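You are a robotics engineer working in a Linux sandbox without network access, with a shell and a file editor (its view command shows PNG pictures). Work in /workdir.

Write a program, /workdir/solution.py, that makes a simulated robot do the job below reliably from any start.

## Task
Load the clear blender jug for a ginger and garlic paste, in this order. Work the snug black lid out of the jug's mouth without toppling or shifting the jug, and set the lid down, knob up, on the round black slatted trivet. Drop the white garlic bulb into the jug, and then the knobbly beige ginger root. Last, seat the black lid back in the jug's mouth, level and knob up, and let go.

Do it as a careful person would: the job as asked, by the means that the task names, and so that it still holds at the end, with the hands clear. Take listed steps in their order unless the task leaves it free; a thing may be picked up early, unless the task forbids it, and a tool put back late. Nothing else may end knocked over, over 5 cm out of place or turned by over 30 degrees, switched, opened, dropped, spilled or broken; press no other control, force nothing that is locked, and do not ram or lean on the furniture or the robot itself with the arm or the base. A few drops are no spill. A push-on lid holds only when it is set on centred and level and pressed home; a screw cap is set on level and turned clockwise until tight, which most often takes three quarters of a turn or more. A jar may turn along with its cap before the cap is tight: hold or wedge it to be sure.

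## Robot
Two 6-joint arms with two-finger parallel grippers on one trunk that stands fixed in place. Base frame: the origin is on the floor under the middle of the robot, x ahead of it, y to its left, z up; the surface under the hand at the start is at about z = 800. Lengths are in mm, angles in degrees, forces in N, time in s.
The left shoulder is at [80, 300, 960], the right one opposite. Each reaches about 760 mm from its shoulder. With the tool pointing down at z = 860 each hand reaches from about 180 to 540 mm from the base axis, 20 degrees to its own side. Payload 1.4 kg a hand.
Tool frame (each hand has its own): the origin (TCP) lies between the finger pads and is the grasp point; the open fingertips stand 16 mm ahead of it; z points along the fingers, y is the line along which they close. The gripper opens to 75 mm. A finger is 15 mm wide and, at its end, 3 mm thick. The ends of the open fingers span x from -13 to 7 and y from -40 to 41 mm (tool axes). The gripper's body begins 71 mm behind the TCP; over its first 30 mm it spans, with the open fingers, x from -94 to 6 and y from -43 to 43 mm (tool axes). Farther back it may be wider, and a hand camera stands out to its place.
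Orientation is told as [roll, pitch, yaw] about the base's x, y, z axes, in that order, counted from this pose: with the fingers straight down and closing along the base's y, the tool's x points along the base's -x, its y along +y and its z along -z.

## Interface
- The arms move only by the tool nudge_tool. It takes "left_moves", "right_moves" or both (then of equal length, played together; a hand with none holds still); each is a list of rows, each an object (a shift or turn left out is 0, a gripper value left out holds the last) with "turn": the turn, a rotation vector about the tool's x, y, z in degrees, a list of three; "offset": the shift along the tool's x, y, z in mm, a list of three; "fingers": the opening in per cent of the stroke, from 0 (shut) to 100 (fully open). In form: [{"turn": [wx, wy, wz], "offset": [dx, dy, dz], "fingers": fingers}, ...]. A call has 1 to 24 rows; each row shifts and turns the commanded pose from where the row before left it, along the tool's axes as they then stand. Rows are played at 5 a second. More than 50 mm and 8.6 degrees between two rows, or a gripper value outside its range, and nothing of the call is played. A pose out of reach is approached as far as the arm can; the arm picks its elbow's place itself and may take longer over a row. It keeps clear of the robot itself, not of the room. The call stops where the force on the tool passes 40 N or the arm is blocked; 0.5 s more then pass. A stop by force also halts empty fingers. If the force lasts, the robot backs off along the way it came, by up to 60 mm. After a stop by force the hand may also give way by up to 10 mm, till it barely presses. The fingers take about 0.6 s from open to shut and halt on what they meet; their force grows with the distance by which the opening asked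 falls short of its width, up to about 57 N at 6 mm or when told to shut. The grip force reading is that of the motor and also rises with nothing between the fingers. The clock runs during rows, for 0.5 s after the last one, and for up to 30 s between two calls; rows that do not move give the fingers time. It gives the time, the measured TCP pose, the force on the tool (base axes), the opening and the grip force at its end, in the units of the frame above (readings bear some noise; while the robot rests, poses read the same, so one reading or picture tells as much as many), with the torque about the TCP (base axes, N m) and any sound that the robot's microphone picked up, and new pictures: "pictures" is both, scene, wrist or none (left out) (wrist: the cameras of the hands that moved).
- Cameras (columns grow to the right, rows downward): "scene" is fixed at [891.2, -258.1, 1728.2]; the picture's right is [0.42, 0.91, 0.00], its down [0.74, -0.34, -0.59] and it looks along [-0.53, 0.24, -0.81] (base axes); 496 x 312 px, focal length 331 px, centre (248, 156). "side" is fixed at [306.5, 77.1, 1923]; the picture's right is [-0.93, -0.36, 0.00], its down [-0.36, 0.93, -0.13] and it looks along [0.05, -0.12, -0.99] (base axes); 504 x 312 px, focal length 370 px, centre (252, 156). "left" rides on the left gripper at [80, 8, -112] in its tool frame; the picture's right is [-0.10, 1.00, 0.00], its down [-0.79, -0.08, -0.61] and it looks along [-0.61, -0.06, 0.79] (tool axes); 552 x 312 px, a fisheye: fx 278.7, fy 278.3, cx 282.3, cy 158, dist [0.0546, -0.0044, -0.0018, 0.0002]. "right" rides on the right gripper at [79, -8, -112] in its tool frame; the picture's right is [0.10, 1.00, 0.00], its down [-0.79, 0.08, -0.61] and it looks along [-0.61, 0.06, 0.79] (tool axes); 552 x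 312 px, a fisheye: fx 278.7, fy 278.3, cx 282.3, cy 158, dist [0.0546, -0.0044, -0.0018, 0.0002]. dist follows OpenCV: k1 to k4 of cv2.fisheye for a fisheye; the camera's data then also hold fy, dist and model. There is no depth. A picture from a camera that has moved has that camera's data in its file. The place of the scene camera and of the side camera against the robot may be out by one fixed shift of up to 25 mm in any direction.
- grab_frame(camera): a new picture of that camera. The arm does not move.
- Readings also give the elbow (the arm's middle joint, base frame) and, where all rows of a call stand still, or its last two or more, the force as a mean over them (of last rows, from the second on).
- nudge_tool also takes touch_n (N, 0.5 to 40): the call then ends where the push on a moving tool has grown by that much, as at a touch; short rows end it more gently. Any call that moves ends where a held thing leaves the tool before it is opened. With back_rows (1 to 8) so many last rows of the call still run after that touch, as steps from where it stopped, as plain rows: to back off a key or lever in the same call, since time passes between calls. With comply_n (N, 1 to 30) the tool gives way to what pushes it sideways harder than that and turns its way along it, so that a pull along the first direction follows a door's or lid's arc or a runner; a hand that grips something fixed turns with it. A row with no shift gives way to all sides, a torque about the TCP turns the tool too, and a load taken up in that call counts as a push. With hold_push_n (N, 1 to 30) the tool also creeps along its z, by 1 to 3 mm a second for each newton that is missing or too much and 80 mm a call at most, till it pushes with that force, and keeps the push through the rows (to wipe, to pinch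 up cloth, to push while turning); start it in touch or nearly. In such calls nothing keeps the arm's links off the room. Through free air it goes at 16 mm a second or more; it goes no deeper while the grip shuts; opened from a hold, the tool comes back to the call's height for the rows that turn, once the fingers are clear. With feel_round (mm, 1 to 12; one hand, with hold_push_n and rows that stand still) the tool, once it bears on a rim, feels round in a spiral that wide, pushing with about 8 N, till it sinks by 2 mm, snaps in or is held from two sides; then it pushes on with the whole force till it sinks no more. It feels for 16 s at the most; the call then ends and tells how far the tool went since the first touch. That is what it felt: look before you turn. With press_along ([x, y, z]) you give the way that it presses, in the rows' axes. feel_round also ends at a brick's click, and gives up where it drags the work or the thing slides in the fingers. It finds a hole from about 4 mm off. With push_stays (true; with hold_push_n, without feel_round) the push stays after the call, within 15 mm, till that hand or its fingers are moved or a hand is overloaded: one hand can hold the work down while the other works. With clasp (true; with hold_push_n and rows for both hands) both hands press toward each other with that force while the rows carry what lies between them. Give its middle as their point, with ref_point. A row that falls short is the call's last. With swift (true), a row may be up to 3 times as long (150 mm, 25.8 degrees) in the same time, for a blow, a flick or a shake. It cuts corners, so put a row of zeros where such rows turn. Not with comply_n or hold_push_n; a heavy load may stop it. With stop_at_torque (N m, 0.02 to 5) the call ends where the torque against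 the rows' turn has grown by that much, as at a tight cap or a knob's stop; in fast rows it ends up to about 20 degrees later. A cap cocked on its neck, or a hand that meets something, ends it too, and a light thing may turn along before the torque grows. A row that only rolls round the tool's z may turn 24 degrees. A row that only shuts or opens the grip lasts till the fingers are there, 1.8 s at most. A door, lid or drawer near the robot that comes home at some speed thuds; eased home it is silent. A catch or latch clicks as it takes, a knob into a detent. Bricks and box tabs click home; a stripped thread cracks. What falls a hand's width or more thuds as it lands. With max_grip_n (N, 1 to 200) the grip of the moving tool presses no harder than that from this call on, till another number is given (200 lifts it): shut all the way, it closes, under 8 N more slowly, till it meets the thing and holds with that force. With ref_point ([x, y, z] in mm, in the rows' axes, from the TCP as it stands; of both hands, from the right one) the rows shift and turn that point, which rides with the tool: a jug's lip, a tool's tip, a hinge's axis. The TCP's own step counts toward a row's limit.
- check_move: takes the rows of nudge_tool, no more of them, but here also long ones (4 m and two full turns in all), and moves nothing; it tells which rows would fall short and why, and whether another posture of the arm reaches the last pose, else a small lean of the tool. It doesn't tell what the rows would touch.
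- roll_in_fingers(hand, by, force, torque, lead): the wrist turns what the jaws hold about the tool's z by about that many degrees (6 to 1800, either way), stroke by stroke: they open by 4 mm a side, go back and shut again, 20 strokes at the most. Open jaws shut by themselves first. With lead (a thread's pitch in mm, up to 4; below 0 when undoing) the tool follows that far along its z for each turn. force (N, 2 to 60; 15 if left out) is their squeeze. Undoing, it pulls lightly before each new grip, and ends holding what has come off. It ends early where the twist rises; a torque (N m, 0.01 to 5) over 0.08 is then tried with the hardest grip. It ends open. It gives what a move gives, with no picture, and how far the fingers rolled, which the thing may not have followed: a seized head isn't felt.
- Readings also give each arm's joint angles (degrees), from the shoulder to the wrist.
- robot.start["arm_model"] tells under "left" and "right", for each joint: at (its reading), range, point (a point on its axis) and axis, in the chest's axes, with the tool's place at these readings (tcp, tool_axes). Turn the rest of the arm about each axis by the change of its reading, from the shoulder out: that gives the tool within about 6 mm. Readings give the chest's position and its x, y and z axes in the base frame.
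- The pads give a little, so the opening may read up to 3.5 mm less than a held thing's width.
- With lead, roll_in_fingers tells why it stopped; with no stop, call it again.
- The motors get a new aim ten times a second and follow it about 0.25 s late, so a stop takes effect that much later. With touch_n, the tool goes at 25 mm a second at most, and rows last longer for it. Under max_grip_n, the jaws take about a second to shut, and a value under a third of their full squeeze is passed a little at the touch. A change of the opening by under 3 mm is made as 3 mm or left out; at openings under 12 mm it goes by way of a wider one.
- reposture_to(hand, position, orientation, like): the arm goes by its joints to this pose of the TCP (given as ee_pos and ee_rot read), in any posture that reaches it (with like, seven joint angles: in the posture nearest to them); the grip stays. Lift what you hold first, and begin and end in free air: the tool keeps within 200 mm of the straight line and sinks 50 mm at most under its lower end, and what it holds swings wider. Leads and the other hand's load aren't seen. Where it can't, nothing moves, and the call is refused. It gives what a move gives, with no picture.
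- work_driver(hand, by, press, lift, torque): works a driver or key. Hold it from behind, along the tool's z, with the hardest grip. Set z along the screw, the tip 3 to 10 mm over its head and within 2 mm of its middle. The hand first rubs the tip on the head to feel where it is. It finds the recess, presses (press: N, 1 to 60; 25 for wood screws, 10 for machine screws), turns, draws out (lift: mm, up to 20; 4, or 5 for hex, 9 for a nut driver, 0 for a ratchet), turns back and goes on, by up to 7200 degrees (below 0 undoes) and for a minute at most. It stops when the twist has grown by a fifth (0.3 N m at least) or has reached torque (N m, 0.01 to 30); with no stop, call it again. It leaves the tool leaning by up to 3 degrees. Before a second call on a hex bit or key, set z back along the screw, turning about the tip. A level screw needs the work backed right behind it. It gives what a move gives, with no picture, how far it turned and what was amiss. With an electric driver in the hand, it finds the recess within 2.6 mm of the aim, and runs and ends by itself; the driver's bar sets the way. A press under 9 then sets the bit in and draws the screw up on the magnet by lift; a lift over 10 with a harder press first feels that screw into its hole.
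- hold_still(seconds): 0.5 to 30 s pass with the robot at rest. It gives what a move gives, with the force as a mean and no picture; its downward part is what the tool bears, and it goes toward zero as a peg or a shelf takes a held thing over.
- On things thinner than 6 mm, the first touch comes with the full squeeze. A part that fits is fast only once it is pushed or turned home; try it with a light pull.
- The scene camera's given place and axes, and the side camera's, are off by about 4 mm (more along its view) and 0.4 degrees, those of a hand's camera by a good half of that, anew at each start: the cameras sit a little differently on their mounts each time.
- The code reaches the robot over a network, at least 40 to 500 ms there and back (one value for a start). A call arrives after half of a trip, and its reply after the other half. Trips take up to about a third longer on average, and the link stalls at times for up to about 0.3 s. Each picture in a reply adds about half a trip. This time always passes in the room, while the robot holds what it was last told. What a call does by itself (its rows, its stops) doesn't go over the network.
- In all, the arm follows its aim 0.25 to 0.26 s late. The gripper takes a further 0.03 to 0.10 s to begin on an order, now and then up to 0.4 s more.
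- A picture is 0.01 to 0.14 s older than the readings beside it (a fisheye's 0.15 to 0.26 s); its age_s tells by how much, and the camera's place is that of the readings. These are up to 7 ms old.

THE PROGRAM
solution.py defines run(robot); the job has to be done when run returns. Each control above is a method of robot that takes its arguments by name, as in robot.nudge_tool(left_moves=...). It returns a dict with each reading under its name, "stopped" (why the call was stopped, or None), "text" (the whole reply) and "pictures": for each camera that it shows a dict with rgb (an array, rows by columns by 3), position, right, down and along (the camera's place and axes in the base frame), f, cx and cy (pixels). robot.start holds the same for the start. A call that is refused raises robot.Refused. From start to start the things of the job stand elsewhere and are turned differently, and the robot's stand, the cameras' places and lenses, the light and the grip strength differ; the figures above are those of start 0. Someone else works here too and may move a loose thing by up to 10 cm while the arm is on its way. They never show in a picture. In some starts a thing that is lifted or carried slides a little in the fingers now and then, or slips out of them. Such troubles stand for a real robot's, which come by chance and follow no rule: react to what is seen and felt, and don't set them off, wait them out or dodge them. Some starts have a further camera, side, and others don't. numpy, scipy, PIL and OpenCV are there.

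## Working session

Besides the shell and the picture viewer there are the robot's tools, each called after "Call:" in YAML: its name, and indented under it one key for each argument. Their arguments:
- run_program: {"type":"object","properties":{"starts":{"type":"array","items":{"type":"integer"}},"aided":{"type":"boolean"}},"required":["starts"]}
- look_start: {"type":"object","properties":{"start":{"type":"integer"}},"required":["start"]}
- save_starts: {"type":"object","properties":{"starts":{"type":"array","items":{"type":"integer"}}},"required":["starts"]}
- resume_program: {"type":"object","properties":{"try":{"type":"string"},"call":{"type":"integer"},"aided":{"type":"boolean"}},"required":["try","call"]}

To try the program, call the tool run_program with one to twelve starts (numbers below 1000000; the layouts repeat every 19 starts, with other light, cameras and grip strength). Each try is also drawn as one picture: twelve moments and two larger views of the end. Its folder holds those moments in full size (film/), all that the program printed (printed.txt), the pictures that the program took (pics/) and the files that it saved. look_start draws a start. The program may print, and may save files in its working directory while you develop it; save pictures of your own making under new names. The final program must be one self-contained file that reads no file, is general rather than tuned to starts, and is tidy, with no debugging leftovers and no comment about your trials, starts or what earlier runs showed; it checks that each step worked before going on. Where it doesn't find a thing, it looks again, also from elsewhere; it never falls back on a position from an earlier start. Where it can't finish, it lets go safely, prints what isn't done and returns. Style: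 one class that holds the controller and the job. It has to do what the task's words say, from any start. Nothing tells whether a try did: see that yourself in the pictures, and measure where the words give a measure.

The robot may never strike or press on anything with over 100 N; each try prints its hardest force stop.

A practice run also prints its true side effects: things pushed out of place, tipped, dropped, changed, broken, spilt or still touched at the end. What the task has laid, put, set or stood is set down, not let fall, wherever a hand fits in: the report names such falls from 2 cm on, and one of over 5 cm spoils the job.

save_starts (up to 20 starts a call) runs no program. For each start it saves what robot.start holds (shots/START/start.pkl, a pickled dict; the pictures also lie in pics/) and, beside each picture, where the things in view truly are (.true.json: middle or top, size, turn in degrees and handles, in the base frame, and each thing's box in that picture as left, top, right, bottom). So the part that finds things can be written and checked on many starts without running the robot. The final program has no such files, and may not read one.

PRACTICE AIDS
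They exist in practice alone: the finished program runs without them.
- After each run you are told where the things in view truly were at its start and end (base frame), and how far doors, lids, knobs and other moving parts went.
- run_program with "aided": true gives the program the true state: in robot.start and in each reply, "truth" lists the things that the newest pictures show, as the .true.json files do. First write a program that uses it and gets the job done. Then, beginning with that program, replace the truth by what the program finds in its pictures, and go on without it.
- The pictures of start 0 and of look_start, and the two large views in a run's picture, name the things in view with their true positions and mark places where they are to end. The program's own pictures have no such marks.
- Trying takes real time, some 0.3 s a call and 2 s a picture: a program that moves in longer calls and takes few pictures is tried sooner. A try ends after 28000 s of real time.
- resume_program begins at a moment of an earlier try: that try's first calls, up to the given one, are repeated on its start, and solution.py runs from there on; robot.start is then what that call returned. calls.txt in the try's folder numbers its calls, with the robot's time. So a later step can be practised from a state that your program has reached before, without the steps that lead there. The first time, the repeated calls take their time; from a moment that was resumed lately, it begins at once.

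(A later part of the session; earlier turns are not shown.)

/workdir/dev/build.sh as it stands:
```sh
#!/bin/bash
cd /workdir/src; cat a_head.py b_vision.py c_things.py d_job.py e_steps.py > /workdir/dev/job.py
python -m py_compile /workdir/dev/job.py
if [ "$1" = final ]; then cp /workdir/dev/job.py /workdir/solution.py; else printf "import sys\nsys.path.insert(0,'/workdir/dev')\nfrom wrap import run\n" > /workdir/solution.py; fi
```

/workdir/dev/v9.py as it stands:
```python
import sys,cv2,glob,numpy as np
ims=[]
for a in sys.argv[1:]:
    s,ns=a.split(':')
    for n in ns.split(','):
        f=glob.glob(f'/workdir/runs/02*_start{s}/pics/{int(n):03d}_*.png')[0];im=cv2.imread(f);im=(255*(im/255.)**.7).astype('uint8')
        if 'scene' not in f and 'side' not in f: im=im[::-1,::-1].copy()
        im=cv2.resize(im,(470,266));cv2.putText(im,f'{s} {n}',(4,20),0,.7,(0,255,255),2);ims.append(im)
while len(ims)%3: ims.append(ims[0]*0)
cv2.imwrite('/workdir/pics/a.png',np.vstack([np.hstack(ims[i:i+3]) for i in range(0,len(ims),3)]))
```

View /workdir/pics/a.png

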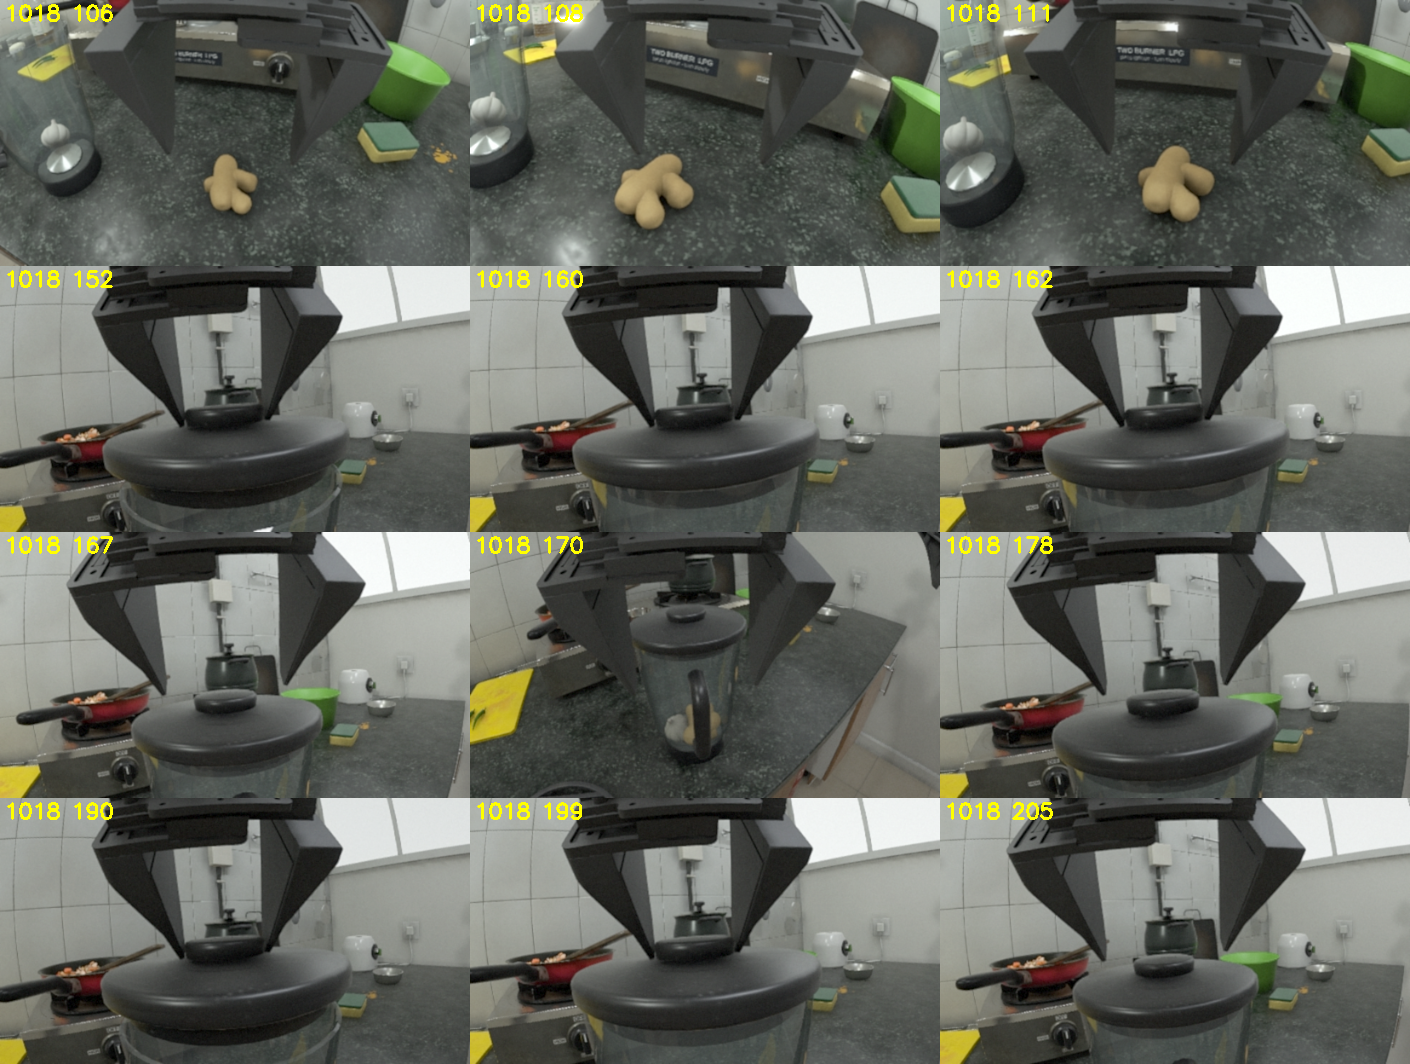

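```bash
cd /workdir/dev; python v9.py 1025:106,108,126,129,141,144 1026:105,108,123,125,142 1024:101; sed -n '86,118p' ../runs/022_start1025/calls.txt | tr '\n' ';' | sed 's/ s nudge_tool//g'; ls ../runs/022_start1024/pics/*.png | xargs -n1 basename | head -18 | tr '\n' ' '
```

```text
86 155.9;87 158.9;88 159.9;89 161.3;90 163.1;91 164.6;92 165.8;93 167.2;94 169.3;95 170.9;96 172.9;97 174.5;98 176.1;99 178.7;100 181.1;101 182.3 s reposture_to;102 184.8;103 185.8;104 189.6;105 190.6;106 192.4;107 194.1;108 195.3;109 197.3;110 200.0;111 201.8;112 203.4;113 205.8;114 206.9 s reposture_to;115 210.4;116 211.4;117 214.0;118 215.0;000_left.png 000_right.png 000_scene.png 000_side.png 007_left.png 013_right.png 017_scene.png 018_side.png 020_right.png 024_left.png 027_left.png 031_right.png 033_right.png 036_right.png 040_left.png 043_left.png 047_right.png 050_right.png xargs: basename: terminated by signal 13
```

View /workdir/pics/a.png

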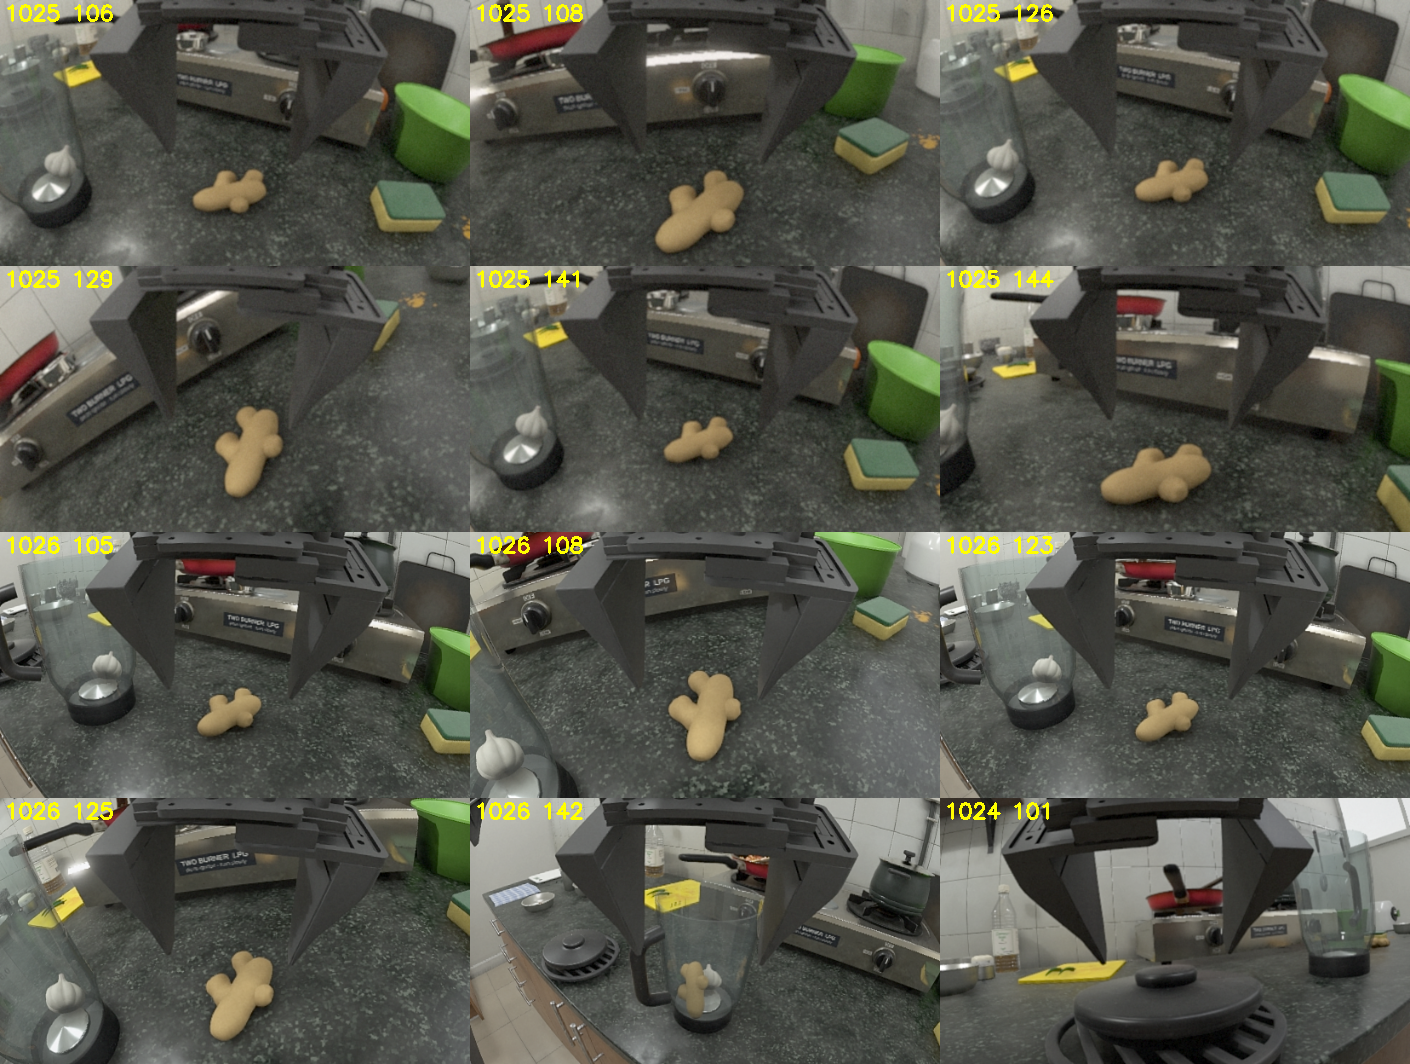

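```bash
cd /workdir/dev; cp ../solution.py ../final_v1.py; ./build.sh; cat ../solution.py
```

```text
import sys
sys.path.insert(0,'/workdir/dev')
from wrap import run
```

Call:
run_program:
  starts: [1018,1025,1026]
  aided: true

```text
start 1018: the program ran to its end; ended at 223 s after 140 calls; force stops 0; side effects: none; picture: runs/023_start1018/film.png
truly, at the start (base frame, mm): blender lid middle [555.0, -4.0, 1012.0], turned 152.0 degrees; trivet middle [500.0, 245.0, 809.0], turned 68.0 degrees; garlic bulb middle [452.0, -186.0, 821.0], turned 77.0 degrees; blender jug middle [533.0, 8.0, 903.0], turned 152.0 degrees; ginger root middle [585.0, -247.0, 815.0], turned -171.0 degrees; sponge middle [710.0, -500.0, 816.0]; right burner knob middle [807.0, -294.0, 868.0], turned to 0.0 degrees (shut 0.0, open 180.0); seed husk middle [554.0, 684.0, 808.0], turned 10.0 degrees; husk bowl middle [550.0, 700.0, 818.0], turned -90.0 degrees; seed husk middle [532.0, 706.0, 808.0], turned 80.0 degrees
truly, at the end (base frame, mm): blender lid middle [552.0, -2.0, 1012.0], turned 153.0 degrees; trivet middle [500.0, 245.0, 809.0], turned 68.0 degrees; garlic bulb middle [580.0, 25.0, 849.0], turned 106.0 degrees; blender jug middle [533.0, 8.0, 903.0], turned 152.0 degrees; ginger root middle [551.0, -12.0, 858.0], turned -159.0 degrees
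truly, parts that move: right burner knob turns from 0 (shut) to 180 (open) degrees: 0 at the start, 0 to 0 on the way, 0 at the end; left burner knob turns from 0 (shut) to 180 (open) degrees: 0 at the start, 0 to 0 on the way, 0 at the end; right vessel cupboard door turns from 0 (shut) to 108 (open) degrees: 0 at the start, 0 to 0 on the way, 0 at the end
The jug is loaded and closed.

start 1025: the program ran to its end; ended at 310 s after 165 calls; force stops 0; side effects: none; picture: runs/023_start1025/film.png
truly, at the start (base frame, mm): blender lid middle [522.0, -57.0, 1012.0], turned 147.0 degrees; trivet middle [647.0, 339.0, 809.0], turned 24.0 degrees; garlic bulb middle [507.0, -260.0, 821.0], turned 110.0 degrees; blender jug middle [501.0, -44.0, 903.0], turned 147.0 degrees; ginger root middle [647.0, -261.0, 815.0], turned -54.0 degrees; sponge middle [710.0, -500.0, 816.0]; right burner knob middle [807.0, -294.0, 868.0], turned to 0.0 degrees (shut 0.0, open 180.0); seed husk middle [554.0, 684.0, 808.0], turned 10.0 degrees; husk bowl middle [550.0, 700.0, 818.0], turned -90.0 degrees; seed husk middle [532.0, 706.0, 808.0], turned 80.0 degrees
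truly, at the end (base frame, mm): blender lid middle [522.0, -56.0, 1012.0], turned 150.0 degrees; trivet middle [647.0, 339.0, 809.0], turned 24.0 degrees; garlic bulb middle [552.0, -58.0, 848.0], turned 116.0 degrees; blender jug middle [501.0, -44.0, 903.0], turned 147.0 degrees; ginger root middle [517.0, -73.0, 853.0], turned -27.0 degrees
truly, parts that move: right burner knob turns from 0 (shut) to 180 (open) degrees: 0 at the start, 0 to 0 on the way, 0 at the end; left burner knob turns from 0 (shut) to 180 (open) degrees: 0 at the start, 0 to 0 on the way, 0 at the end
The jug is loaded and closed.

start 1026: the program ran to its end; ended at 246 s after 140 calls; force stops 0; side effects: none; picture: runs/023_start1026/film.png
truly, at the start (base frame, mm): blender lid middle [494.0, -55.0, 1012.0], turned 166.0 degrees; trivet middle [441.0, 241.0, 809.0], turned 95.0 degrees; garlic bulb middle [457.0, -279.0, 821.0], turned -48.0 degrees; blender jug middle [470.0, -49.0, 903.0], turned 166.0 degrees; ginger root middle [565.0, -227.0, 815.0], turned -26.0 degrees; seed husk middle [504.0, 634.0, 808.0], turned 10.0 degrees; right burner knob middle [757.0, -344.0, 868.0], turned to 0.0 degrees (shut 0.0, open 180.0); sponge middle [660.0, -550.0, 816.0]; husk bowl middle [500.0, 650.0, 818.0], turned -90.0 degrees; seed husk middle [482.0, 656.0, 808.0], turned 80.0 degrees; seed husk middle [512.0, 664.0, 808.0], turned -70.0 degrees; jackfruit seed bowl middle [710.0, 595.0, 825.0], turned -90.0 degrees; chilli middle [830.0, 350.0, 816.0], turned -20.0 degrees
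truly, at the end (base frame, mm): blender lid middle [497.0, -54.0, 1012.0], turned 167.0 degrees; trivet middle [441.0, 241.0, 809.0], turned 95.0 degrees; garlic bulb middle [524.0, -38.0, 848.0], turned -40.0 degrees; blender jug middle [470.0, -49.0, 903.0], turned 166.0 degrees; ginger root middle [488.0, -60.0, 856.0], turned 10.0 degrees; seed husk middle [504.0, 634.0, 808.0], turned 10.0 degrees; husk bowl middle [500.0, 650.0, 818.0], turned -90.0 degrees
truly, parts that move: right burner knob turns from 0 (shut) to 180 (open) degrees: 0 at the start, 0 to 0 on the way, 0 at the end; left burner knob turns from 0 (shut) to 180 (open) degrees: 0 at the start, 0 to 0 on the way, 0 at the end
The jug is loaded and closed.
```

```bash
cd /workdir/dev; cp ../final_v1.py ../solution.py; python s.py 023; grep -v "TEXT taken" ../runs/023_start1025/log.txt | sed -n '/^ 8[5-9] /,/^12[2] /p' | cut -c1-170 | head -60; echo; grep -h -B1 "lid_lies_on .*jug" ../runs/0{17,18,19,20,23}_*/log.txt | grep see | sed 's/.*sc //;s/NEW.*//' | awk '{print}' | cut -c1-90 | sort -k1,1n | head -45
```

```text
023_start1018 140 223.2 END cpu 12 e | +l +t t52 50.9 +l +g 43.4 +g 28.9 t52 +l 50.8 +l | 77:thud 97:thud |  True lid:[ 552 -2 1004.6]/0 jug:[ 555.1 -3.7 1005.5]/0
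023_start1025 165 309.6 END cpu 19 e | +l +t t52 50.7 +l +g 43.6 +g 55.8 t52 50.4 +l t52 +l 50.2 +l | 79:thud 101:thud 120:STOP 120:glideFAIL 122:take_lid[left] 122:move_lid[jug] |  True lid:[ 522 -56 1004.6]/0 jug:[ 522 -57.6 1005.5]/0
023_start1026 140 246.0 END cpu 12 e | +l +t t50 50.8 +l +g 44.0 +g 26.9 t50 50.8 +l | 76:thud |  True lid:[ 497 -54 1004.6]/0 jug:[ 494.3 -55 1005.5]/0
 86 156.4   travel r [ 552.3 -296.   958.5] tilt 20 
 87 157.4   see ginger right sc 0.84 d 300 raw-true [-10.1 -10.5   0. ] lean 0.0 est-true [-10.1 -10.5   0. ] NEW 
 87 157.4   plan [ 607.9 -259.4  821.4] z [ 24.2 -10.7 -50.8] closing 69 open 75
 88 160.6   travel r [ 589.  -251.9  891.8] tilt 27 
 89 161.6   see ginger right sc 0.90 d 219 raw-true [-15.   -4.5   0. ] lean 0.0 est-true [-10.2  -8.1  -0.2] 
 89 161.6   plan [ 630.2 -270.4  821.7] z [ 28.6 -10.4 -48.5] closing 74 open 75
 90 163.0   fingers 75 -> 74.6 0.1
 91 164.9   glide r [ 620.4 -266.9  857.7] miss [-1.4 -0.7 -0.5] F [-9.5, -0.5, 1.1] 
 92 167.0   glide r [ 630.2 -270.4  821.7] miss [3.8 1.7 5.8] F [-1.9, 0.3, 1.0] 
 93 168.4   glide r [ 630.2 -270.4  821.7] miss [1.4 0.6 0.2] F [6.0, 2.2, 3.2] 
 94 170.2   fingers 0 -> 55.8 26.1
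 95 172.7   glide r [ 610.7 -263.3  893.7] miss [ 0.1 -0.1 -1.9] F [12.3, 1.5, 0.4] 
 96 177.7   travel r [ 513.1  -60.5 1085.8] tilt 41 
 97 177.7   see jug scene sc 0.82 d 1021 raw-true [-7.9 -1.2 -1.3] lean 0.0 est-true [-6.9 -2.5 -0.2] handle 145(147.0) 1.26/0.82 deficit 0.00 n 1
 97 177.7 confirm ['scene', 'jug'] -> True 
 97 177.7 stays_put ['jug'] -> True 
 98 179.7   glide r [ 510.7  -65.8 1080.1] miss [-0.8 -0.  -5.8] F [1.8, 1.2, 0.5] 
 99 181.2   glide r [ 510.7  -65.8 1080.1] miss [-0.5 -0.1 -0.1] F [9.7, 5.7, 5.7] 
 99 181.2 carry_food ['right'] -> True 
100 184.2   glide r [ 510.2  -65.8 1024.9] miss [-1.2 -0.7 -2.9] F [3.3, 2.9, 0.7] 
101 185.4 SOUND heard: thud
101 185.4   fingers 75 -> 75.0 0.0
102 187.8   glide r [ 490.   -77.4 1080.1] miss [ 0.5 -0.1 -0.7] F [-0.2, 0.4, -2.4] 
103 190.0   travel r [ 369.8 -136.5 1040.8] tilt 24 
104 191.0 lies_in_jug ['ginger'] -> True 
104 191.0 drop_in ['ginger'] -> True 
105 194.2   travel r [ 299.4 -399.5 1089.3] tilt 25 
106 197.7   travel l [ 388.2   40.1 1043.6] tilt 24 
107 198.8   see jug left sc 0.53 d 405 raw-true [-5.1 -4.2 -7.7] lean 0.0 est-true [-6.9 -2.3 -0.2] handle 145(147.0) 1.28/0.96 deficit 0.00 n 2
108 202.3   travel l [546.8 337.3 973.3] tilt 19 
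109 203.4   see lid left sc 0.43 d 301 raw-true [-9.6  4.7 -0.8] lean 2.6 est-true [-8.2  2.7  0.5] 
109 203.4 lid_tilt ['left'] -> 52 lid:[649  342  829.6]/0 jug:[ 522   -57.6 1005.5]/0
110 206.4   travel l [559.  337.8 906.8] tilt 51 
111 207.5   see lid left sc 0.52 d 232 raw-true [-8.5  2.   1.5] lean 0.7 est-true [-8.2  2.6  0.6] 
112 209.3   glide l [596.6 341.2 884.3] miss [ 1.3 -0.4  1.9] F [-4.2, -0.2, 0.3] 
113 210.3   see lid left sc 0.54 d 186 raw-true [-10.4   1.1   0.2] lean 0.9 est-true [-8.4  2.2  0.7] 
114 212.3   glide l [620.  342.6 867.8] miss [2.6 0.1 3.8] F [-8.1, -0.5, 0.7] 
115 213.3   see lid left sc 0.52 d 160 raw-true [-8.4  1.8  0.2] lean 0.5 est-true [-8.3  2.1  0.7] 
116 215.4   glide l [633.2 343.5 863.6] miss [1.1 0.8 2.3] F [-6.2, -0.6, -0.1] 
117 216.6   glide l [633.2 343.5 863.6] miss [ 0.1 -0.5  0.6] F [-1.7, 0.3, 1.6] 
118 218.3   glide l [633.2 343.5 858.6] miss [-0.5 -0.   0.5] F [0.9, 0.4, 2.6] 
119 220.0   fingers 0 -> 50.4 58.6
120 222.7 STOPPED stopped in row 9 (left hand): the held thing left the tool; the commanded pose is now the  0.0 75.0
120 222.7   glide l [632.8 344.1 879. ] miss [ 2.7 -1.   3. ] F [-1.3, 0.2, -2.2] FAIL
121 224.1   fingers 75 -> 74.9 0.0
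122 226.6   glide l [607.1 341.7 931.8] miss [-0.2 -0.8 -4. ] F [8.7, 0.8, -0.7] 

0.45 d 203 raw-true [17.3 -9.5  4.5] lean 0.7 est-true [ 15.5 -10.3   0.7] 
0.46 d 196 raw-true [-5.5  5.7  1.5] lean 0.8 est-true [-5.7  5.3  0.5] 
0.47 d 194 raw-true [-9.9  8.3  1.3] lean 3.1 est-true [-8.1  8.3  0.8] 
0.47 d 202 raw-true [-11.5   8.9   2.3] lean 1.2 est-true [-12.8   8.5   0.4] 
0.48 d 189 raw-true [-0.5  5.5 -1.1] lean 1.7 est-true [1.  5.1 0.5] 
0.48 d 192 raw-true [-6.3  2.7  2.7] lean 0.6 est-true [-7.9  2.8  0.6] 
0.48 d 197 raw-true [-11.1   9.3   2.4] lean 3.3 est-true [-9.8  9.   0.9] 
0.48 d 198 raw-true [2.8 1.7 0.6] lean 0.6 est-true [3.  1.7 0.5] 
0.48 d 201 raw-true [-3.1  7.6  0.8] lean 1.6 est-true [-3.   6.9  0.6] 
0.49 d 195 raw-true [-6.1  5.9  1.9] lean 0.9 est-true [-6.5  5.5  0.5] 
0.49 d 196 raw-true [14.5  3.5  0.1] lean 1.3 est-true [15.   3.3  0.5] 
0.49 d 199 raw-true [-13.2   9.7   2.4] lean 1.0 est-true [-14.1   9.2   0.5] 
0.49 d 200 raw-true [-12.2  12.5   2.4] lean 1.0 est-true [-13.   12.    0.5] 
0.50 d 191 raw-true [13.1  2.  -0.4] lean 1.4 est-true [14.1  1.7  0.5] 
0.50 d 192 raw-true [-2.5  5.7  0.8] lean 0.8 est-true [-2.5  5.3  0.5] 
0.50 d 193 raw-true [ 8.1 -2.6  0.1] lean 1.5 est-true [ 9.1 -3.1  0.5] 
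0.50 d 193 raw-true [11.1  3.4 -0.5] lean 1.6 est-true [12.2  3.1  0.5] 
0.50 d 199 raw-true [-0.   5.9  2.3] lean 1.0 est-true [-1.   5.4  0.6] 
0.50 d 199 raw-true [11.   1.5  1.2] lean 1.5 est-true [11.   0.7  0.5] 
0.50 d 204 raw-true [-4.4  0.3  2.9] lean 0.5 est-true [-5.5 -0.1  0.5] 
0.51 d 194 raw-true [ 7.8 -6.4 -0.5] lean 1.4 est-true [ 8.9 -6.7  0.5] 
0.51 d 196 raw-true [11.9  2.4 -1.1] lean 1.6 est-true [13.3  2.   0.5] 
0.51 d 202 raw-true [-6.9  1.8  3.8] lean 0.4 est-true [-8.   1.3  0.6] 
0.52 d 195 raw-true [-5.   7.   2.1] lean 0.8 est-true [-6.2  6.9  0.4] 
0.53 d 196 raw-true [0.1 5.9 3.6] lean 0.7 est-true [-1.8  7.   0.5] 
0.53 d 197 raw-true [-2.5  1.1  0.4] lean 0.6 est-true [-2.4  0.9  0.4] 
0.53 d 198 raw-true [-6.6  4.   2.1] lean 0.3 est-true [-7.8  4.2  0.5] 
0.53 d 199 raw-true [-1.9  6.6  2.5] lean 0.9 est-true [-3.3  6.3  0.5] 
0.53 d 202 raw-true [-6.2  7.1  1.9] lean 0.9 est-true [-7.2  6.8  0.6] 
0.54 d 186 raw-true [ 6.1 -2.7 -0.6] lean 1.8 est-true [ 7.2 -2.8  0.6] 
0.54 d 194 raw-true [-3.8 -0.9  2.2] lean 1.0 est-true [-3.8 -0.7  0.7] 
0.54 d 196 raw-true [ 4.  -3.5  1. ] lean 0.9 est-true [ 4.6 -3.7  0.5] 
0.55 d 193 raw-true [-1.1  7.9  3.1] lean 1.0 est-true [-2.7  9.1  0.5] 
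0.55 d 194 raw-true [-6.8  0.2 -0.4] lean 2.4 est-true [-5.5 -0.6  0.5] 
0.55 d 194 raw-true [0.6 3.3 2. ] lean 0.3 est-true [1.  3.  0.7] 
0.55 d 195 raw-true [-3.5 -2.2  2.2] lean 0.4 est-true [-3.4 -2.3  0.7] 
0.55 d 195 raw-true [-9.3  4.2  1.2] lean 1.4 est-true [-9.   3.7  0.5] 
0.56 d 191 raw-true [ 4.3 -3.1 -1.2] lean 2.2 est-true [ 5.8 -3.3  0.6] 
0.56 d 191 raw-true [-10.4   6.7   0.8] lean 0.9 est-true [-10.4   6.4   0.5] 
0.56 d 194 raw-true [-6.7 -4.3  1.3] lean 0.3 est-true [-6.7 -4.3  0.5] 
0.56 d 196 raw-true [-9.6  6.7  1.6] lean 0.9 est-true [-9.5  6.3  0.5] 
0.57 d 190 raw-true [0.2 5.5 2. ] lean 0.4 est-true [0.1 5.6 0.7] 
0.57 d 191 raw-true [2.4 5.5 1.2] lean 0.2 est-true [2.5 5.5 0.5] 
0.57 d 192 raw-true [ 1.1 -2.2  1.9] lean 0.4 est-true [ 1.3 -2.4  0.7] 
0.57 d 192 raw-true [-10.2   5.5   1.6] lean 0.7 est-true [-10.2   5.3   0.5] 
```

```bash
cd /workdir && cmp solution.py final_v1.py && echo SAME && wc -l solution.py && python3 -c "import ast;ast.parse(open('solution.py').read());print('parses')" && grep -nE "open\(|pickle|truth|np\.load|imread|imwrite|\.save\(" solution.py; echo "grep rc $?"; ls; ls -d */ | head -50
```

```text
SAME
1418 solution.py
parses
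grep rc 1
dev
final_v1.py
pics
runs
shots
solution.py
src
src_before_tidy
start0
summ.py
dev/
pics/
runs/
shots/
src/
src_before_tidy/
start0/
```

```bash
cd /workdir && cat solution.py | head -420
```

```text
"""Loads the blender jug: lid onto the trivet, garlic and ginger into the jug, lid back on.

Things are found by their outlines in the pictures. Every sighting feeds one estimate of where
the things stand and of how far the arms' joints and the fixed cameras are off their readings.
Lengths are in mm and angles in degrees; poses are true ones, in the base frame.
"""
from itertools import product
from types import SimpleNamespace as Record

import cv2
import numpy as np
from scipy.linalg import block_diag
from scipy.ndimage import minimum_filter
from scipy.spatial.transform import Rotation

UP = np.array([0., 0., 1.])
HANDS = ('left', 'right')
COUNTER = 800.
WORKSPACE = np.array([[320., -470.], [730., 470.]])

# Heights of the things' origins: the jug's mouth, the trivet's top and the food's middle. The
# lid's origin is the middle of its brim's underside; its plug reaches down from there.
HEIGHT = {'jug': COUNTER + 205, 'trivet': COUNTER + 18, 'garlic': COUNTER + 20, 'ginger': COUNTER + 15}
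COLLAR = COUNTER + 28
PLUG = 12.
KNOB_FOOT = 14.5
LID_SEATS = {'jug': HEIGHT['jug'], 'trivet': HEIGHT['trivet'] + PLUG, 'counter': COUNTER + PLUG}
WEIGHT = {'lid': .8, 'garlic': .35, 'ginger': .45}   # N

# The room that each thing takes: its radius, and its top's height over its origin.
BULK = {'jug': (74, 0), 'lid': (74, 28), 'trivet': (90, 0), 'garlic': (25, 22), 'ginger': (48, 16)}

# The middle line of the jug's handle: radius, and height from the mouth.
HANDLE = np.array([(70, -123), (98, -124), (108, -112), (108, -87), (108, -63), (108, -38), (98, -27), (74, -24)])

# A shape is a list of round parts: (profile of radius and height, number of outline points,
# shade of the near outline, shade of the far one). Shade 1 is brighter outside, -1 brighter
# inside, 0 either, and None leaves that stretch out.
SHAPES = {
    'lid': [([(72, 0), (73, 1), (73, 10), (72, 12.5), (69.5, 13.5)], 120, 1, 0),
            ([(70, 8)], 80, -1, None),
            ([(22.5, 15.5), (23.5, 16.5), (23.5, 23.5), (22.6, 25.6), (20.5, 26.5), (10, 27)], 40, 1, 0),
            ([(23.5, 23)], 30, -1, None)],
    'held lid': [([(62, -11), (71.5, 0), (73, 1.5), (73, 10.5), (71.4, 12.3), (67.5, 13)], 160, 1, 0),
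                 ([(24, 15.5), (25, 16.5), (25, 23.5), (24.1, 25.6), (22, 26.5), (10, 27)], 50, 0, 0)],
    'jug': [([(50.5, -28), (47.5, 0)], 80, 1, None), ([(47.5, 0)], 60, -1, None), ([(29.5, .5)], 50, -1, -1)],
    'trivet': [([(90, -7), (90, -2), (88, 0)], 120, 0, 0), ([(80, -1)], 80, 0, 0)],
    'garlic': [([(22 * np.sin(a), 19.5 * np.cos(a)) for a in np.linspace(.2, 2.9, 10)], 48, -1, -1)],
}

# The gripper in the tool frame: one finger's outline (y counts outward from its pad), the
# fingertips' lower corner, and balls (x, y, z, radius) that enclose the hand.
STROKE = 75.
FINGER = np.array([[-21.9, -.7, -8], [-6.9, -.3, 14], [4.9, -.2, 16], [5, 2.8, 16], [3.7, 8.2, -9], [1.7, 19.5, -30]])
TIP = np.array([5., 0., 16.])
HAND_BALLS = np.array([(x, y, z, r) for x, ys, z, r in [
    (-2, (-40, 40), 8, 8), (-12, (-45, 45), -20, 15), (-16, (-44, 44), -54, 22), (-50, (-44, 44), -56, 20),
    (-80, (-46, 46), -64, 16), (-15, (-28, 28), -88, 24), (-74, (-28, 28), -88, 24), (-44, (0,), -128, 40),
    (-44, (0,), -180, 40), (25, (0,), -140, 22), (80, (0,), -118, 28), (105, (0,), -150, 20), (125, (0,), -179, 22),
    (55, (0,), -150, 22)] for y in ys], float)

# The six moving joints: their friction (degrees of lag) and softness (degrees for a N m).
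JOINTS = [0, 1, 3, 4, 5, 6]
FRICTION = np.array([.18, .55, .58, .33, .25, .25])
SOFTNESS = np.array([.72, .72, .72, 5.7, 5.7, 5.7])

# How far the joints and the fixed cameras may be off their readings, and how well a picture
# places each thing (sideways in mm, in range as a share of it, and in lean).
OFFSET_SPREAD = np.array([1.5, 1.5, 1.5, 2.5, 2.5, 2.5])
SAG_SPREAD = np.array([.3, .5, .5, .5, .4, .4])
PLAY_SPREAD = np.array([.25, .15, .15, .2, .3, .3])
MOUNT_SPREAD = np.array([14., 14., 14., .5, .5, .5])
SIGHT_NOISE = {'lid': (.4, .015, 1.5), 'jug': (1, .03, 90), 'trivet': (1, .02, 3),
               'garlic': (1, .04, 90), 'ginger': (2, 1, 90)}

# The score that confirms a thing at its known place, and the one that finds it at a new place.
SCORES = {'lid': (.33, .42), 'jug': (.36, .45), 'trivet': (.35, .38), 'garlic': (.45, .58), 'ginger': (.3, .42)}

# How far a sighting may disagree with the others (chi squared) before the thing counts as moved.
MISMATCH = {'lid': 25, 'jug': 25, 'trivet': 25, 'garlic': 10, 'ginger': 10}

LID_LIFT = 48.                      # how far over a seat the lid is carried
CARRY_HEIGHT = HEIGHT['jug'] + 90   # where the food is carried
TOUCH, PRESS = 1.5, 5.              # N, to feel the lid's seat and to press it home
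FOOD_GRIP = 30.                     # N
TRIES = 5


# ---------------------------------------------------------------- geometry

def norm(v):
    return np.linalg.norm(v, axis=-1)


def unit(v):
    return v / (norm(v)[..., None] + 1e-12)


def turn(vector):
    """Rotation matrix of a rotation vector."""
    return cv2.Rodrigues(np.radians(np.asarray(vector, float)))[0]


def turn_of(matrix):
    return Rotation.from_matrix(matrix).as_rotvec(degrees=True)


def turn_between(a, b):
    axis = np.cross(a, b)
    return turn(unit(axis) * np.degrees(np.arctan2(norm(axis), a @ b)))


def lean_of(axis):
    return np.degrees(np.arccos(np.clip(axis[2], -1, 1)))


def level(heading):
    return np.array([np.cos(np.radians(heading)), np.sin(np.radians(heading)), 0.])


def heading_of(v):
    return np.degrees(np.arctan2(v[1], v[0]))


def aim(heading, tilt):
    """Tool axes with the fingers tilted forward from straight down, toward the heading."""
    return turn([0, 0, heading]) @ turn([0, -tilt, 0]) @ np.diag([-1., 1., -1.])


def across(axis):
    """Two unit vectors square to an axis and to each other."""
    u = unit(np.cross(axis, [0., 1., 0.] if abs(axis[1]) < .9 else [1., 0., 0.]))
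    return u, np.cross(axis, u)


def least_gap(balls, posts, floor):
    """The least gap between balls (x, y, z, radius) and a floor with posts (x, y, radius, top)."""
    beside, above = norm(balls[:, None, :2] - posts[:, :2]) - posts[:, 2], balls[:, 2:3] - posts[:, 3]
    gaps = np.where((beside > 0) & (above > 0), np.hypot(beside, above), np.maximum(beside, above)).min(1)
    return (np.minimum(gaps, balls[:, 2] - floor) - balls[:, 3]).min()


def arm_model(model, chest, chest_axes):
    """The arm's joint axes and its tool pose at the model's readings, in the base frame."""
    def pick(key):
        return np.array(model[key], float)[JOINTS]
    frame = Rotation.from_matrix(chest_axes.T @ np.array(model['tool_axes']).T).as_matrix()
    return Record(zero=pick('at'), limits=pick('range').T, points=pick('point') @ chest_axes + chest,
                  axes=unit(pick('axis') @ chest_axes), tcp=np.array(model['tcp']) @ chest_axes + chest, frame=frame)


def forward(arm, q):
    """Tool position and axes, and the joints' points and axes."""
    R, shift, points, axes = np.eye(3), np.zeros(3), [], []
    for point, axis, angle in zip(arm.points, arm.axes, q - arm.zero):
        points.append(R @ point + shift)
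        axes.append(R @ axis)
        R = R @ turn(axis * angle)
        shift = points[-1] - R @ point
    return R @ arm.tcp + shift, R @ arm.frame, np.array(points), np.array(axes)


def inverse(arm, position, frame, seed=None, margin=0.):
    """Joint angles for a tool pose that keep the margin from the joints' stops, or None."""
    if seed is None:
        seed = np.r_[heading_of(position - arm.points[0]) * arm.axes[0][2], 30, 80, 35, 90, 0]
    q, last = np.array(seed, float), np.inf
    for _ in range(60):
        p, R, points, axes = forward(arm, q)
        miss = np.r_[position - p, 200 * np.radians(turn_of(frame @ R.T))]
        if norm(miss) < .1:
            return q
        if abs(last - norm(miss)) < .002:
            break
        last = norm(miss)
        J = np.vstack([np.cross(axes, p - points).T, 200 * axes.T])
        step = np.degrees(np.linalg.solve(J.T @ J + 25 * np.eye(6), J.T @ miss))
        q = np.clip(q + step * min(1, 25 / np.abs(step).max()), arm.limits[0] + margin, arm.limits[1] - margin)
    return None


# ---------------------------------------------------------------- pictures

def camera(picture):
    """A picture with its camera's data and its edges."""
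    cam = Record(rgb=np.asarray(picture['rgb'])[..., :3].astype(np.float32),
                 position=np.array(picture['position'], float),
                 axes=np.array([picture[key] for key in ('right', 'down', 'along')], float),
                 focal=np.array([picture['f'], picture.get('fy') or picture['f']], float),
                 middle=np.array([picture['cx'], picture['cy']], float), dist=picture.get('dist'))
    cam.free = np.ones(cam.rgb.shape[:2], np.float32)
    return with_edges(cam)


def halved(cam):
    """The same picture at half the size, for things so close that their edges are wide and soft."""
    small = Record(rgb=cv2.pyrDown(cam.rgb), free=cam.free[::2, ::2].copy(), position=cam.position, axes=cam.axes,
                   focal=cam.focal / 2, middle=cam.middle / 2, dist=cam.dist)
    return with_edges(small, .6)


def with_edges(cam, blur=None):
    """Adds a picture's edge channels and their local power to it."""
    smooth = cv2.GaussianBlur((cam.rgb / 255) ** .6, (0, 0), blur or (.6 if cam.dist is None else 1.))
    gx, gy = cv2.Scharr(smooth, -1, 1, 0) / 32, cv2.Scharr(smooth, -1, 0, 1) / 32
    power = (gx * gx + gy * gy).sum(2)
    lx, ly = gx.sum(2) / 3 ** .5, gy.sum(2) / 3 ** .5
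    slope = np.hypot(lx, ly)
    # Two channels hold an edge's direction without its sign, and two with it.
    cam.edges = np.dstack([(gx * gx - gy * gy).sum(2), (2 * gx * gy).sum(2), lx * slope, ly * slope]).astype(np.float32)
    cam.power = (power + max(2 * np.percentile(power, 30), 2e-5)).astype(np.float32)
    return cam


def fisheye(angle, k):
    return 1 + k[0] * angle ** 2 + k[1] * angle ** 4 + k[2] * angle ** 6 + k[3] * angle ** 8


def project(cam, points):
    local = (points - cam.position) @ cam.axes.T
    side, depth = local[..., :2], local[..., 2]
    if cam.dist is None:
        return cam.middle + cam.focal * side / np.maximum(depth, 1)[..., None]
    angle = np.minimum(np.arctan2(norm(side), depth), 1.6)
    return cam.middle + cam.focal * unit(side) * (angle * fisheye(angle, cam.dist))[..., None]


def rays(cam, pixels):
    side = (pixels - cam.middle) / cam.focal
    angle = np.arctan(norm(side))
    if cam.dist is not None:
        for _ in range(8):
            angle = norm(side) / fisheye(angle, cam.dist)
    return np.concatenate([unit(side) * np.sin(angle)[..., None], np.cos(angle)[..., None]], -1) @ cam.axes


def at_height(cam, pixels, height):
    """Where the pixels' rays meet a level plane."""
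    ray = rays(cam, pixels)
    return cam.position + ray * ((height - cam.position[2]) / np.minimum(ray[..., 2:], -.02))


def scale_at(cam, point):
    """Pixels to a mm."""
    offset = point - cam.position
    return cam.focal[0] / max(norm(offset) if cam.dist is not None else offset @ cam.axes[2], 30)


def sample(image, pixels):
    grid = pixels.astype(np.float32).reshape(-1, pixels.shape[-2], 2)
    return cv2.remap(image, grid[..., 0], grid[..., 1], cv2.INTER_LINEAR).reshape(pixels.shape[:-1] + image.shape[2:])


def shadow(cam, points):
    """Mask of the pixels that the points' convex hull covers."""
    mask = np.zeros(cam.free.shape, np.uint8)
    return cv2.fillConvexPoly(mask, cv2.convexHull(np.rint(project(cam, points)).astype(np.int32)), 1)


def hide_gripper(cam, position, frame, opening):
    """Marks the pixels that the camera's own gripper covers as not free."""
    finger = np.array([(-12, 0, 17), (6, 0, 17), (6, 4, 17), (8, 0, -66), (8, 20, -60), (8, 15, -35),
                       (-90, 0, -66), (-90, 20, -66)])
    parts = [(finger + [0, opening / 2, 0]) * [1, side, 1] for side in (1, -1)]
    parts.append(np.array(list(product((-90, 8), (-50, 0, 50), (-60, -100)))))
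    covered = np.max([shadow(cam, position + part @ frame.T) for part in parts], 0)
    cam.free = 1 - cv2.dilate(covered, np.ones((13, 13), np.uint8)).astype(np.float32)


def circle(axis, count=96):
    u, v = across(axis)
    angles = np.linspace(0, 2 * np.pi, count, endpoint=False)[:, None]
    return np.cos(angles) * u + np.sin(angles) * v


def edge_pattern(normals, shade):
    """What the edge channels hold along an outline with these normals and shades."""
    x, y = normals.T
    return np.c_[(x * x - y * y) * (shade == 0), 2 * x * y * (shade == 0), x * shade, y * shade].astype(np.float32)


def behind(eye, points, axis, profile):
    """Which of the points above or below a round part it hides from the eye."""
    radii, heights = np.transpose(profile)
    rise = points @ axis
    face = np.clip(rise, heights.min() - .01, heights.max() + .01)
    share = (face - rise) / (eye @ axis - rise + 1e-9)
    return (share > 0) & (norm(np.cross(points + share[:, None] * (eye - points), axis)) < radii.max() - 2)


def outline(cam, centre, axis, shape):
    """Points of a shape's outline from its centre, their pixels, normals and edge pattern."""
    ring, parts = circle(axis), []
    for profile, count, near_shade, far_shade in shape:
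        points = np.concatenate([radius * ring + height * axis for radius, height in profile])
        sight = centre + points - cam.position
        view = unit(sight.mean(0))
        flat = sight @ np.transpose(across(view)) / np.maximum(sight @ view, 1)[:, None]
        hull = cv2.convexHull((flat * 1000).astype(np.float32), returnPoints=False)[:, 0]
        hull = np.r_[hull, hull[0]]
        arc = np.r_[0, np.cumsum(norm(np.diff(unit(sight[hull]), axis=0)))]
        points = np.stack([np.interp(np.arange(count) * arc[-1] / count, arc, column) for column in points[hull].T], 1)
        pixels = project(cam, centre + points)
        normals = unit(np.roll(pixels, -1, 0) - np.roll(pixels, 1, 0))[:, ::-1] * [1, -1]
        normals *= np.sign(((pixels - pixels.mean(0)) * normals).sum())
        near = ((project(cam, centre + points + axis) - pixels) * normals).sum(1) < -.15 * scale_at(cam, centre)
        pattern = edge_pattern(normals, np.where(near, near_shade, far_shade or 0))
        keep = (near | (far_shade is not None)) & ~behind(cam.position - centre, points, axis, shape[0][0])
        parts.append((points[keep], pixels[keep], normals[keep], pattern[keep]))
    return [np.concatenate(column) for column in zip(*parts)]


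def seek_edges(cam, pixels, normals, pattern, span):
    """How far along each normal the matching edge lies, and how clear it is."""
    steps = np.arange(-span, span + .01, .5)
    probes = pixels[:, None] + steps[None, :, None] * normals[:, None]
    match = np.maximum((sample(cam.edges, probes) * pattern[:, None]).sum(2), 0)
    peak = (match[:, 1:-1] >= match[:, :-2]) & (match[:, 1:-1] > match[:, 2:])
    clarity = match / (sample(cam.power, probes) + 1e-9) * (match / (match.max(1, keepdims=True) + 1e-12)) ** .25
    clarity = (clarity * np.exp(-.5 * (steps / (.7 * span)) ** 2))[:, 1:-1] * peak
    rows, best = np.arange(len(pixels)), clarity.argmax(1) + 1
    before, top, after = (np.sqrt(match[rows, best + k]) for k in (-1, 0, 1))
    gap = steps[best] + .25 * (before - after) / np.minimum(before - 2 * top + after, -1e-9)
    weight = clarity[rows, best - 1] * (sample(cam.free, probes[rows, best]) > .99)
    return np.where(weight > 0, gap, 0), weight


def edge_motion(cam, points, normals, motions):
    """How far the points' pixels move along their normals under each motion."""
    pixels = project(cam, points)
    return np.stack([((project(cam, points + .01 * motion) - pixels) * normals).sum(1) * 100 for motion in motions], 1)


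def fit_shape(cam, centre, axis, shape, lean):
    """Fits a shape's outline to the edges near it; its axis may give by about the lean."""
    start, start_axis, (u, v) = centre, axis, across(axis)
    prior = 1 / np.r_[30, 30, 30, np.radians([lean, lean])] ** 2
    for span in (2, 2, 1.5, 1.5) if cam.dist is None else (6, 5, 4, 3, 3, 2, 2):
        points, pixels, normals, pattern = outline(cam, centre, axis, shape)
        gap, weight = seek_edges(cam, pixels, normals, pattern, span)
        A = edge_motion(cam, centre + points, normals, [*np.eye(3), np.cross(u, points), np.cross(v, points)])
        leant = np.cross(start_axis, axis)
        moved, step = np.r_[centre - start, leant @ u, leant @ v], np.zeros(5)
        for _ in range(4):
            w = .3 * weight / (1 + ((gap - A @ step) / (.25 * span)) ** 2)
            step = np.linalg.solve(A.T @ (A * w[:, None]) + np.diag(prior), A.T @ (w * gap) - prior * moved)
        centre, axis = centre + step[:3], unit(axis + np.cross(step[3] * u + step[4] * v, axis))
    _, pixels, normals, pattern = outline(cam, centre, axis, shape)
    gap, weight = seek_edges(cam, pixels, normals, pattern, 2.5)
    shown = max(sample(cam.free, pixels).sum(), .6 * len(pixels))
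    return Record(centre=centre, axis=axis, score=(weight * np.exp(-.5 * (gap / 1.2) ** 2)).sum() / shown)


def edge_field(cam):
    """The edges with the weak ones raised to the strong, and widened a little."""
    return cv2.GaussianBlur(cam.edges * (cam.free / cam.power)[..., None], (0, 0), .8 if cam.dist is None else 1.5)


def search_shape(cam, shape, poses, reach, lean, keep=5):
    """Slides the outline over the picture round each pose, and fits it at the best places."""
    pad, (rows, columns), matches = 100, cam.free.shape, []
    field = cv2.copyMakeBorder(edge_field(cam), pad, pad, pad, pad, cv2.BORDER_CONSTANT)
    for centre, axis in poses:
        middle, span = project(cam, centre), int(np.clip(reach * scale_at(cam, centre), 4, pad // 2))
        if not (-span < middle[0] < columns + span and -span < middle[1] < rows + span):
            continue
        _, pixels, _, pattern = outline(cam, centre, axis, shape)
        total = np.zeros((2 * span + 1, 2 * span + 1), np.float32)
        for (x, y), wanted in zip(np.rint(pixels).astype(int), pattern):
            if -span < x < columns + span and -span < y < rows + span:
                total += field[pad + y - span:pad + y + span + 1, pad + x - span:pad + x + span + 1] @ wanted
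        y, x = np.unravel_index(total.argmax(), total.shape)
        swing = turn_between(unit(centre - cam.position), rays(cam, middle + [x - span, y - span]))
        matches.append((total.max() / len(pixels), cam.position + swing @ (centre - cam.position), axis))
    matches.sort(key=lambda match: -match[0])
    return [fit_shape(cam, centre, axis, shape, lean) for _, centre, axis in matches[:keep]]


def finger_shift(cam, position, frame, opening):
    """How far the fingers show from where the camera's data put them (tool axes), and a score."""
    points, normals = [], []
    for side in (1, -1):
        corners = position + ((FINGER + [0, opening / 2, 0]) * [1, side, 1]) @ frame.T
        for a, b in zip(corners[:-1], corners[1:]):
            run = project(cam, b) - project(cam, a)
            count = max(3, int(norm(run) / 3))
            points += [a + (b - a) * (i + .5) / count for i in range(count)]
            normals += [side * unit(run)[::-1] * [1, -1]] * count
    points, normals = np.array(points), np.array(normals)
    pattern = edge_pattern(normals, np.ones(len(points)))
    shifts = np.array(list(product(range(-9, 10), range(-9, 10), range(-6, 7, 3)))) @ cam.axes
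    field = cv2.GaussianBlur(cam.edges / (cam.power[..., None] + 1e-3), (0, 0), 1)
    shift = shifts[(sample(field, project(cam, points + shifts[:, None])) * pattern).sum((1, 2)).argmax()]
    for span in (3, 2, 2):
        gap, weight = seek_edges(cam, project(cam, points + shift), normals, pattern, span)
        A, w = edge_motion(cam, points + shift, normals, np.eye(3)), weight / (1 + gap ** 2)
        shift = shift + np.linalg.solve(A.T @ (A * w[:, None]) + .01 * np.eye(3), A.T @ (w * gap))
    return frame.T @ shift, (weight * np.exp(-.5 * gap ** 2)).mean()


# ---------------------------------------------------------------- the things

def spots(region, height, spacing):
    """Points that cover a level region (two corners) evenly."""
    counts = np.maximum(np.ceil((region[1] - region[0]) / spacing), 1).astype(int)
    return np.array([(*(region[0] + (np.array(index) + .5) / counts * (region[1] - region[0])), height)
                     for index in product(*map(range, counts))])


def round_about(point, reach):
    return np.array([point[:2] - reach, point[:2] + reach])


def inside(point, region, slack):
    return bool(np.all((point[:2] > region[0] - slack) & (point[:2] < region[1] + slack)))


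def against_counter(cam):
    """The picture's colours as multiples of the counter's, which takes out exposure and cast."""
    image = cv2.GaussianBlur(cam.rgb, (0, 0), .7) + 4
```

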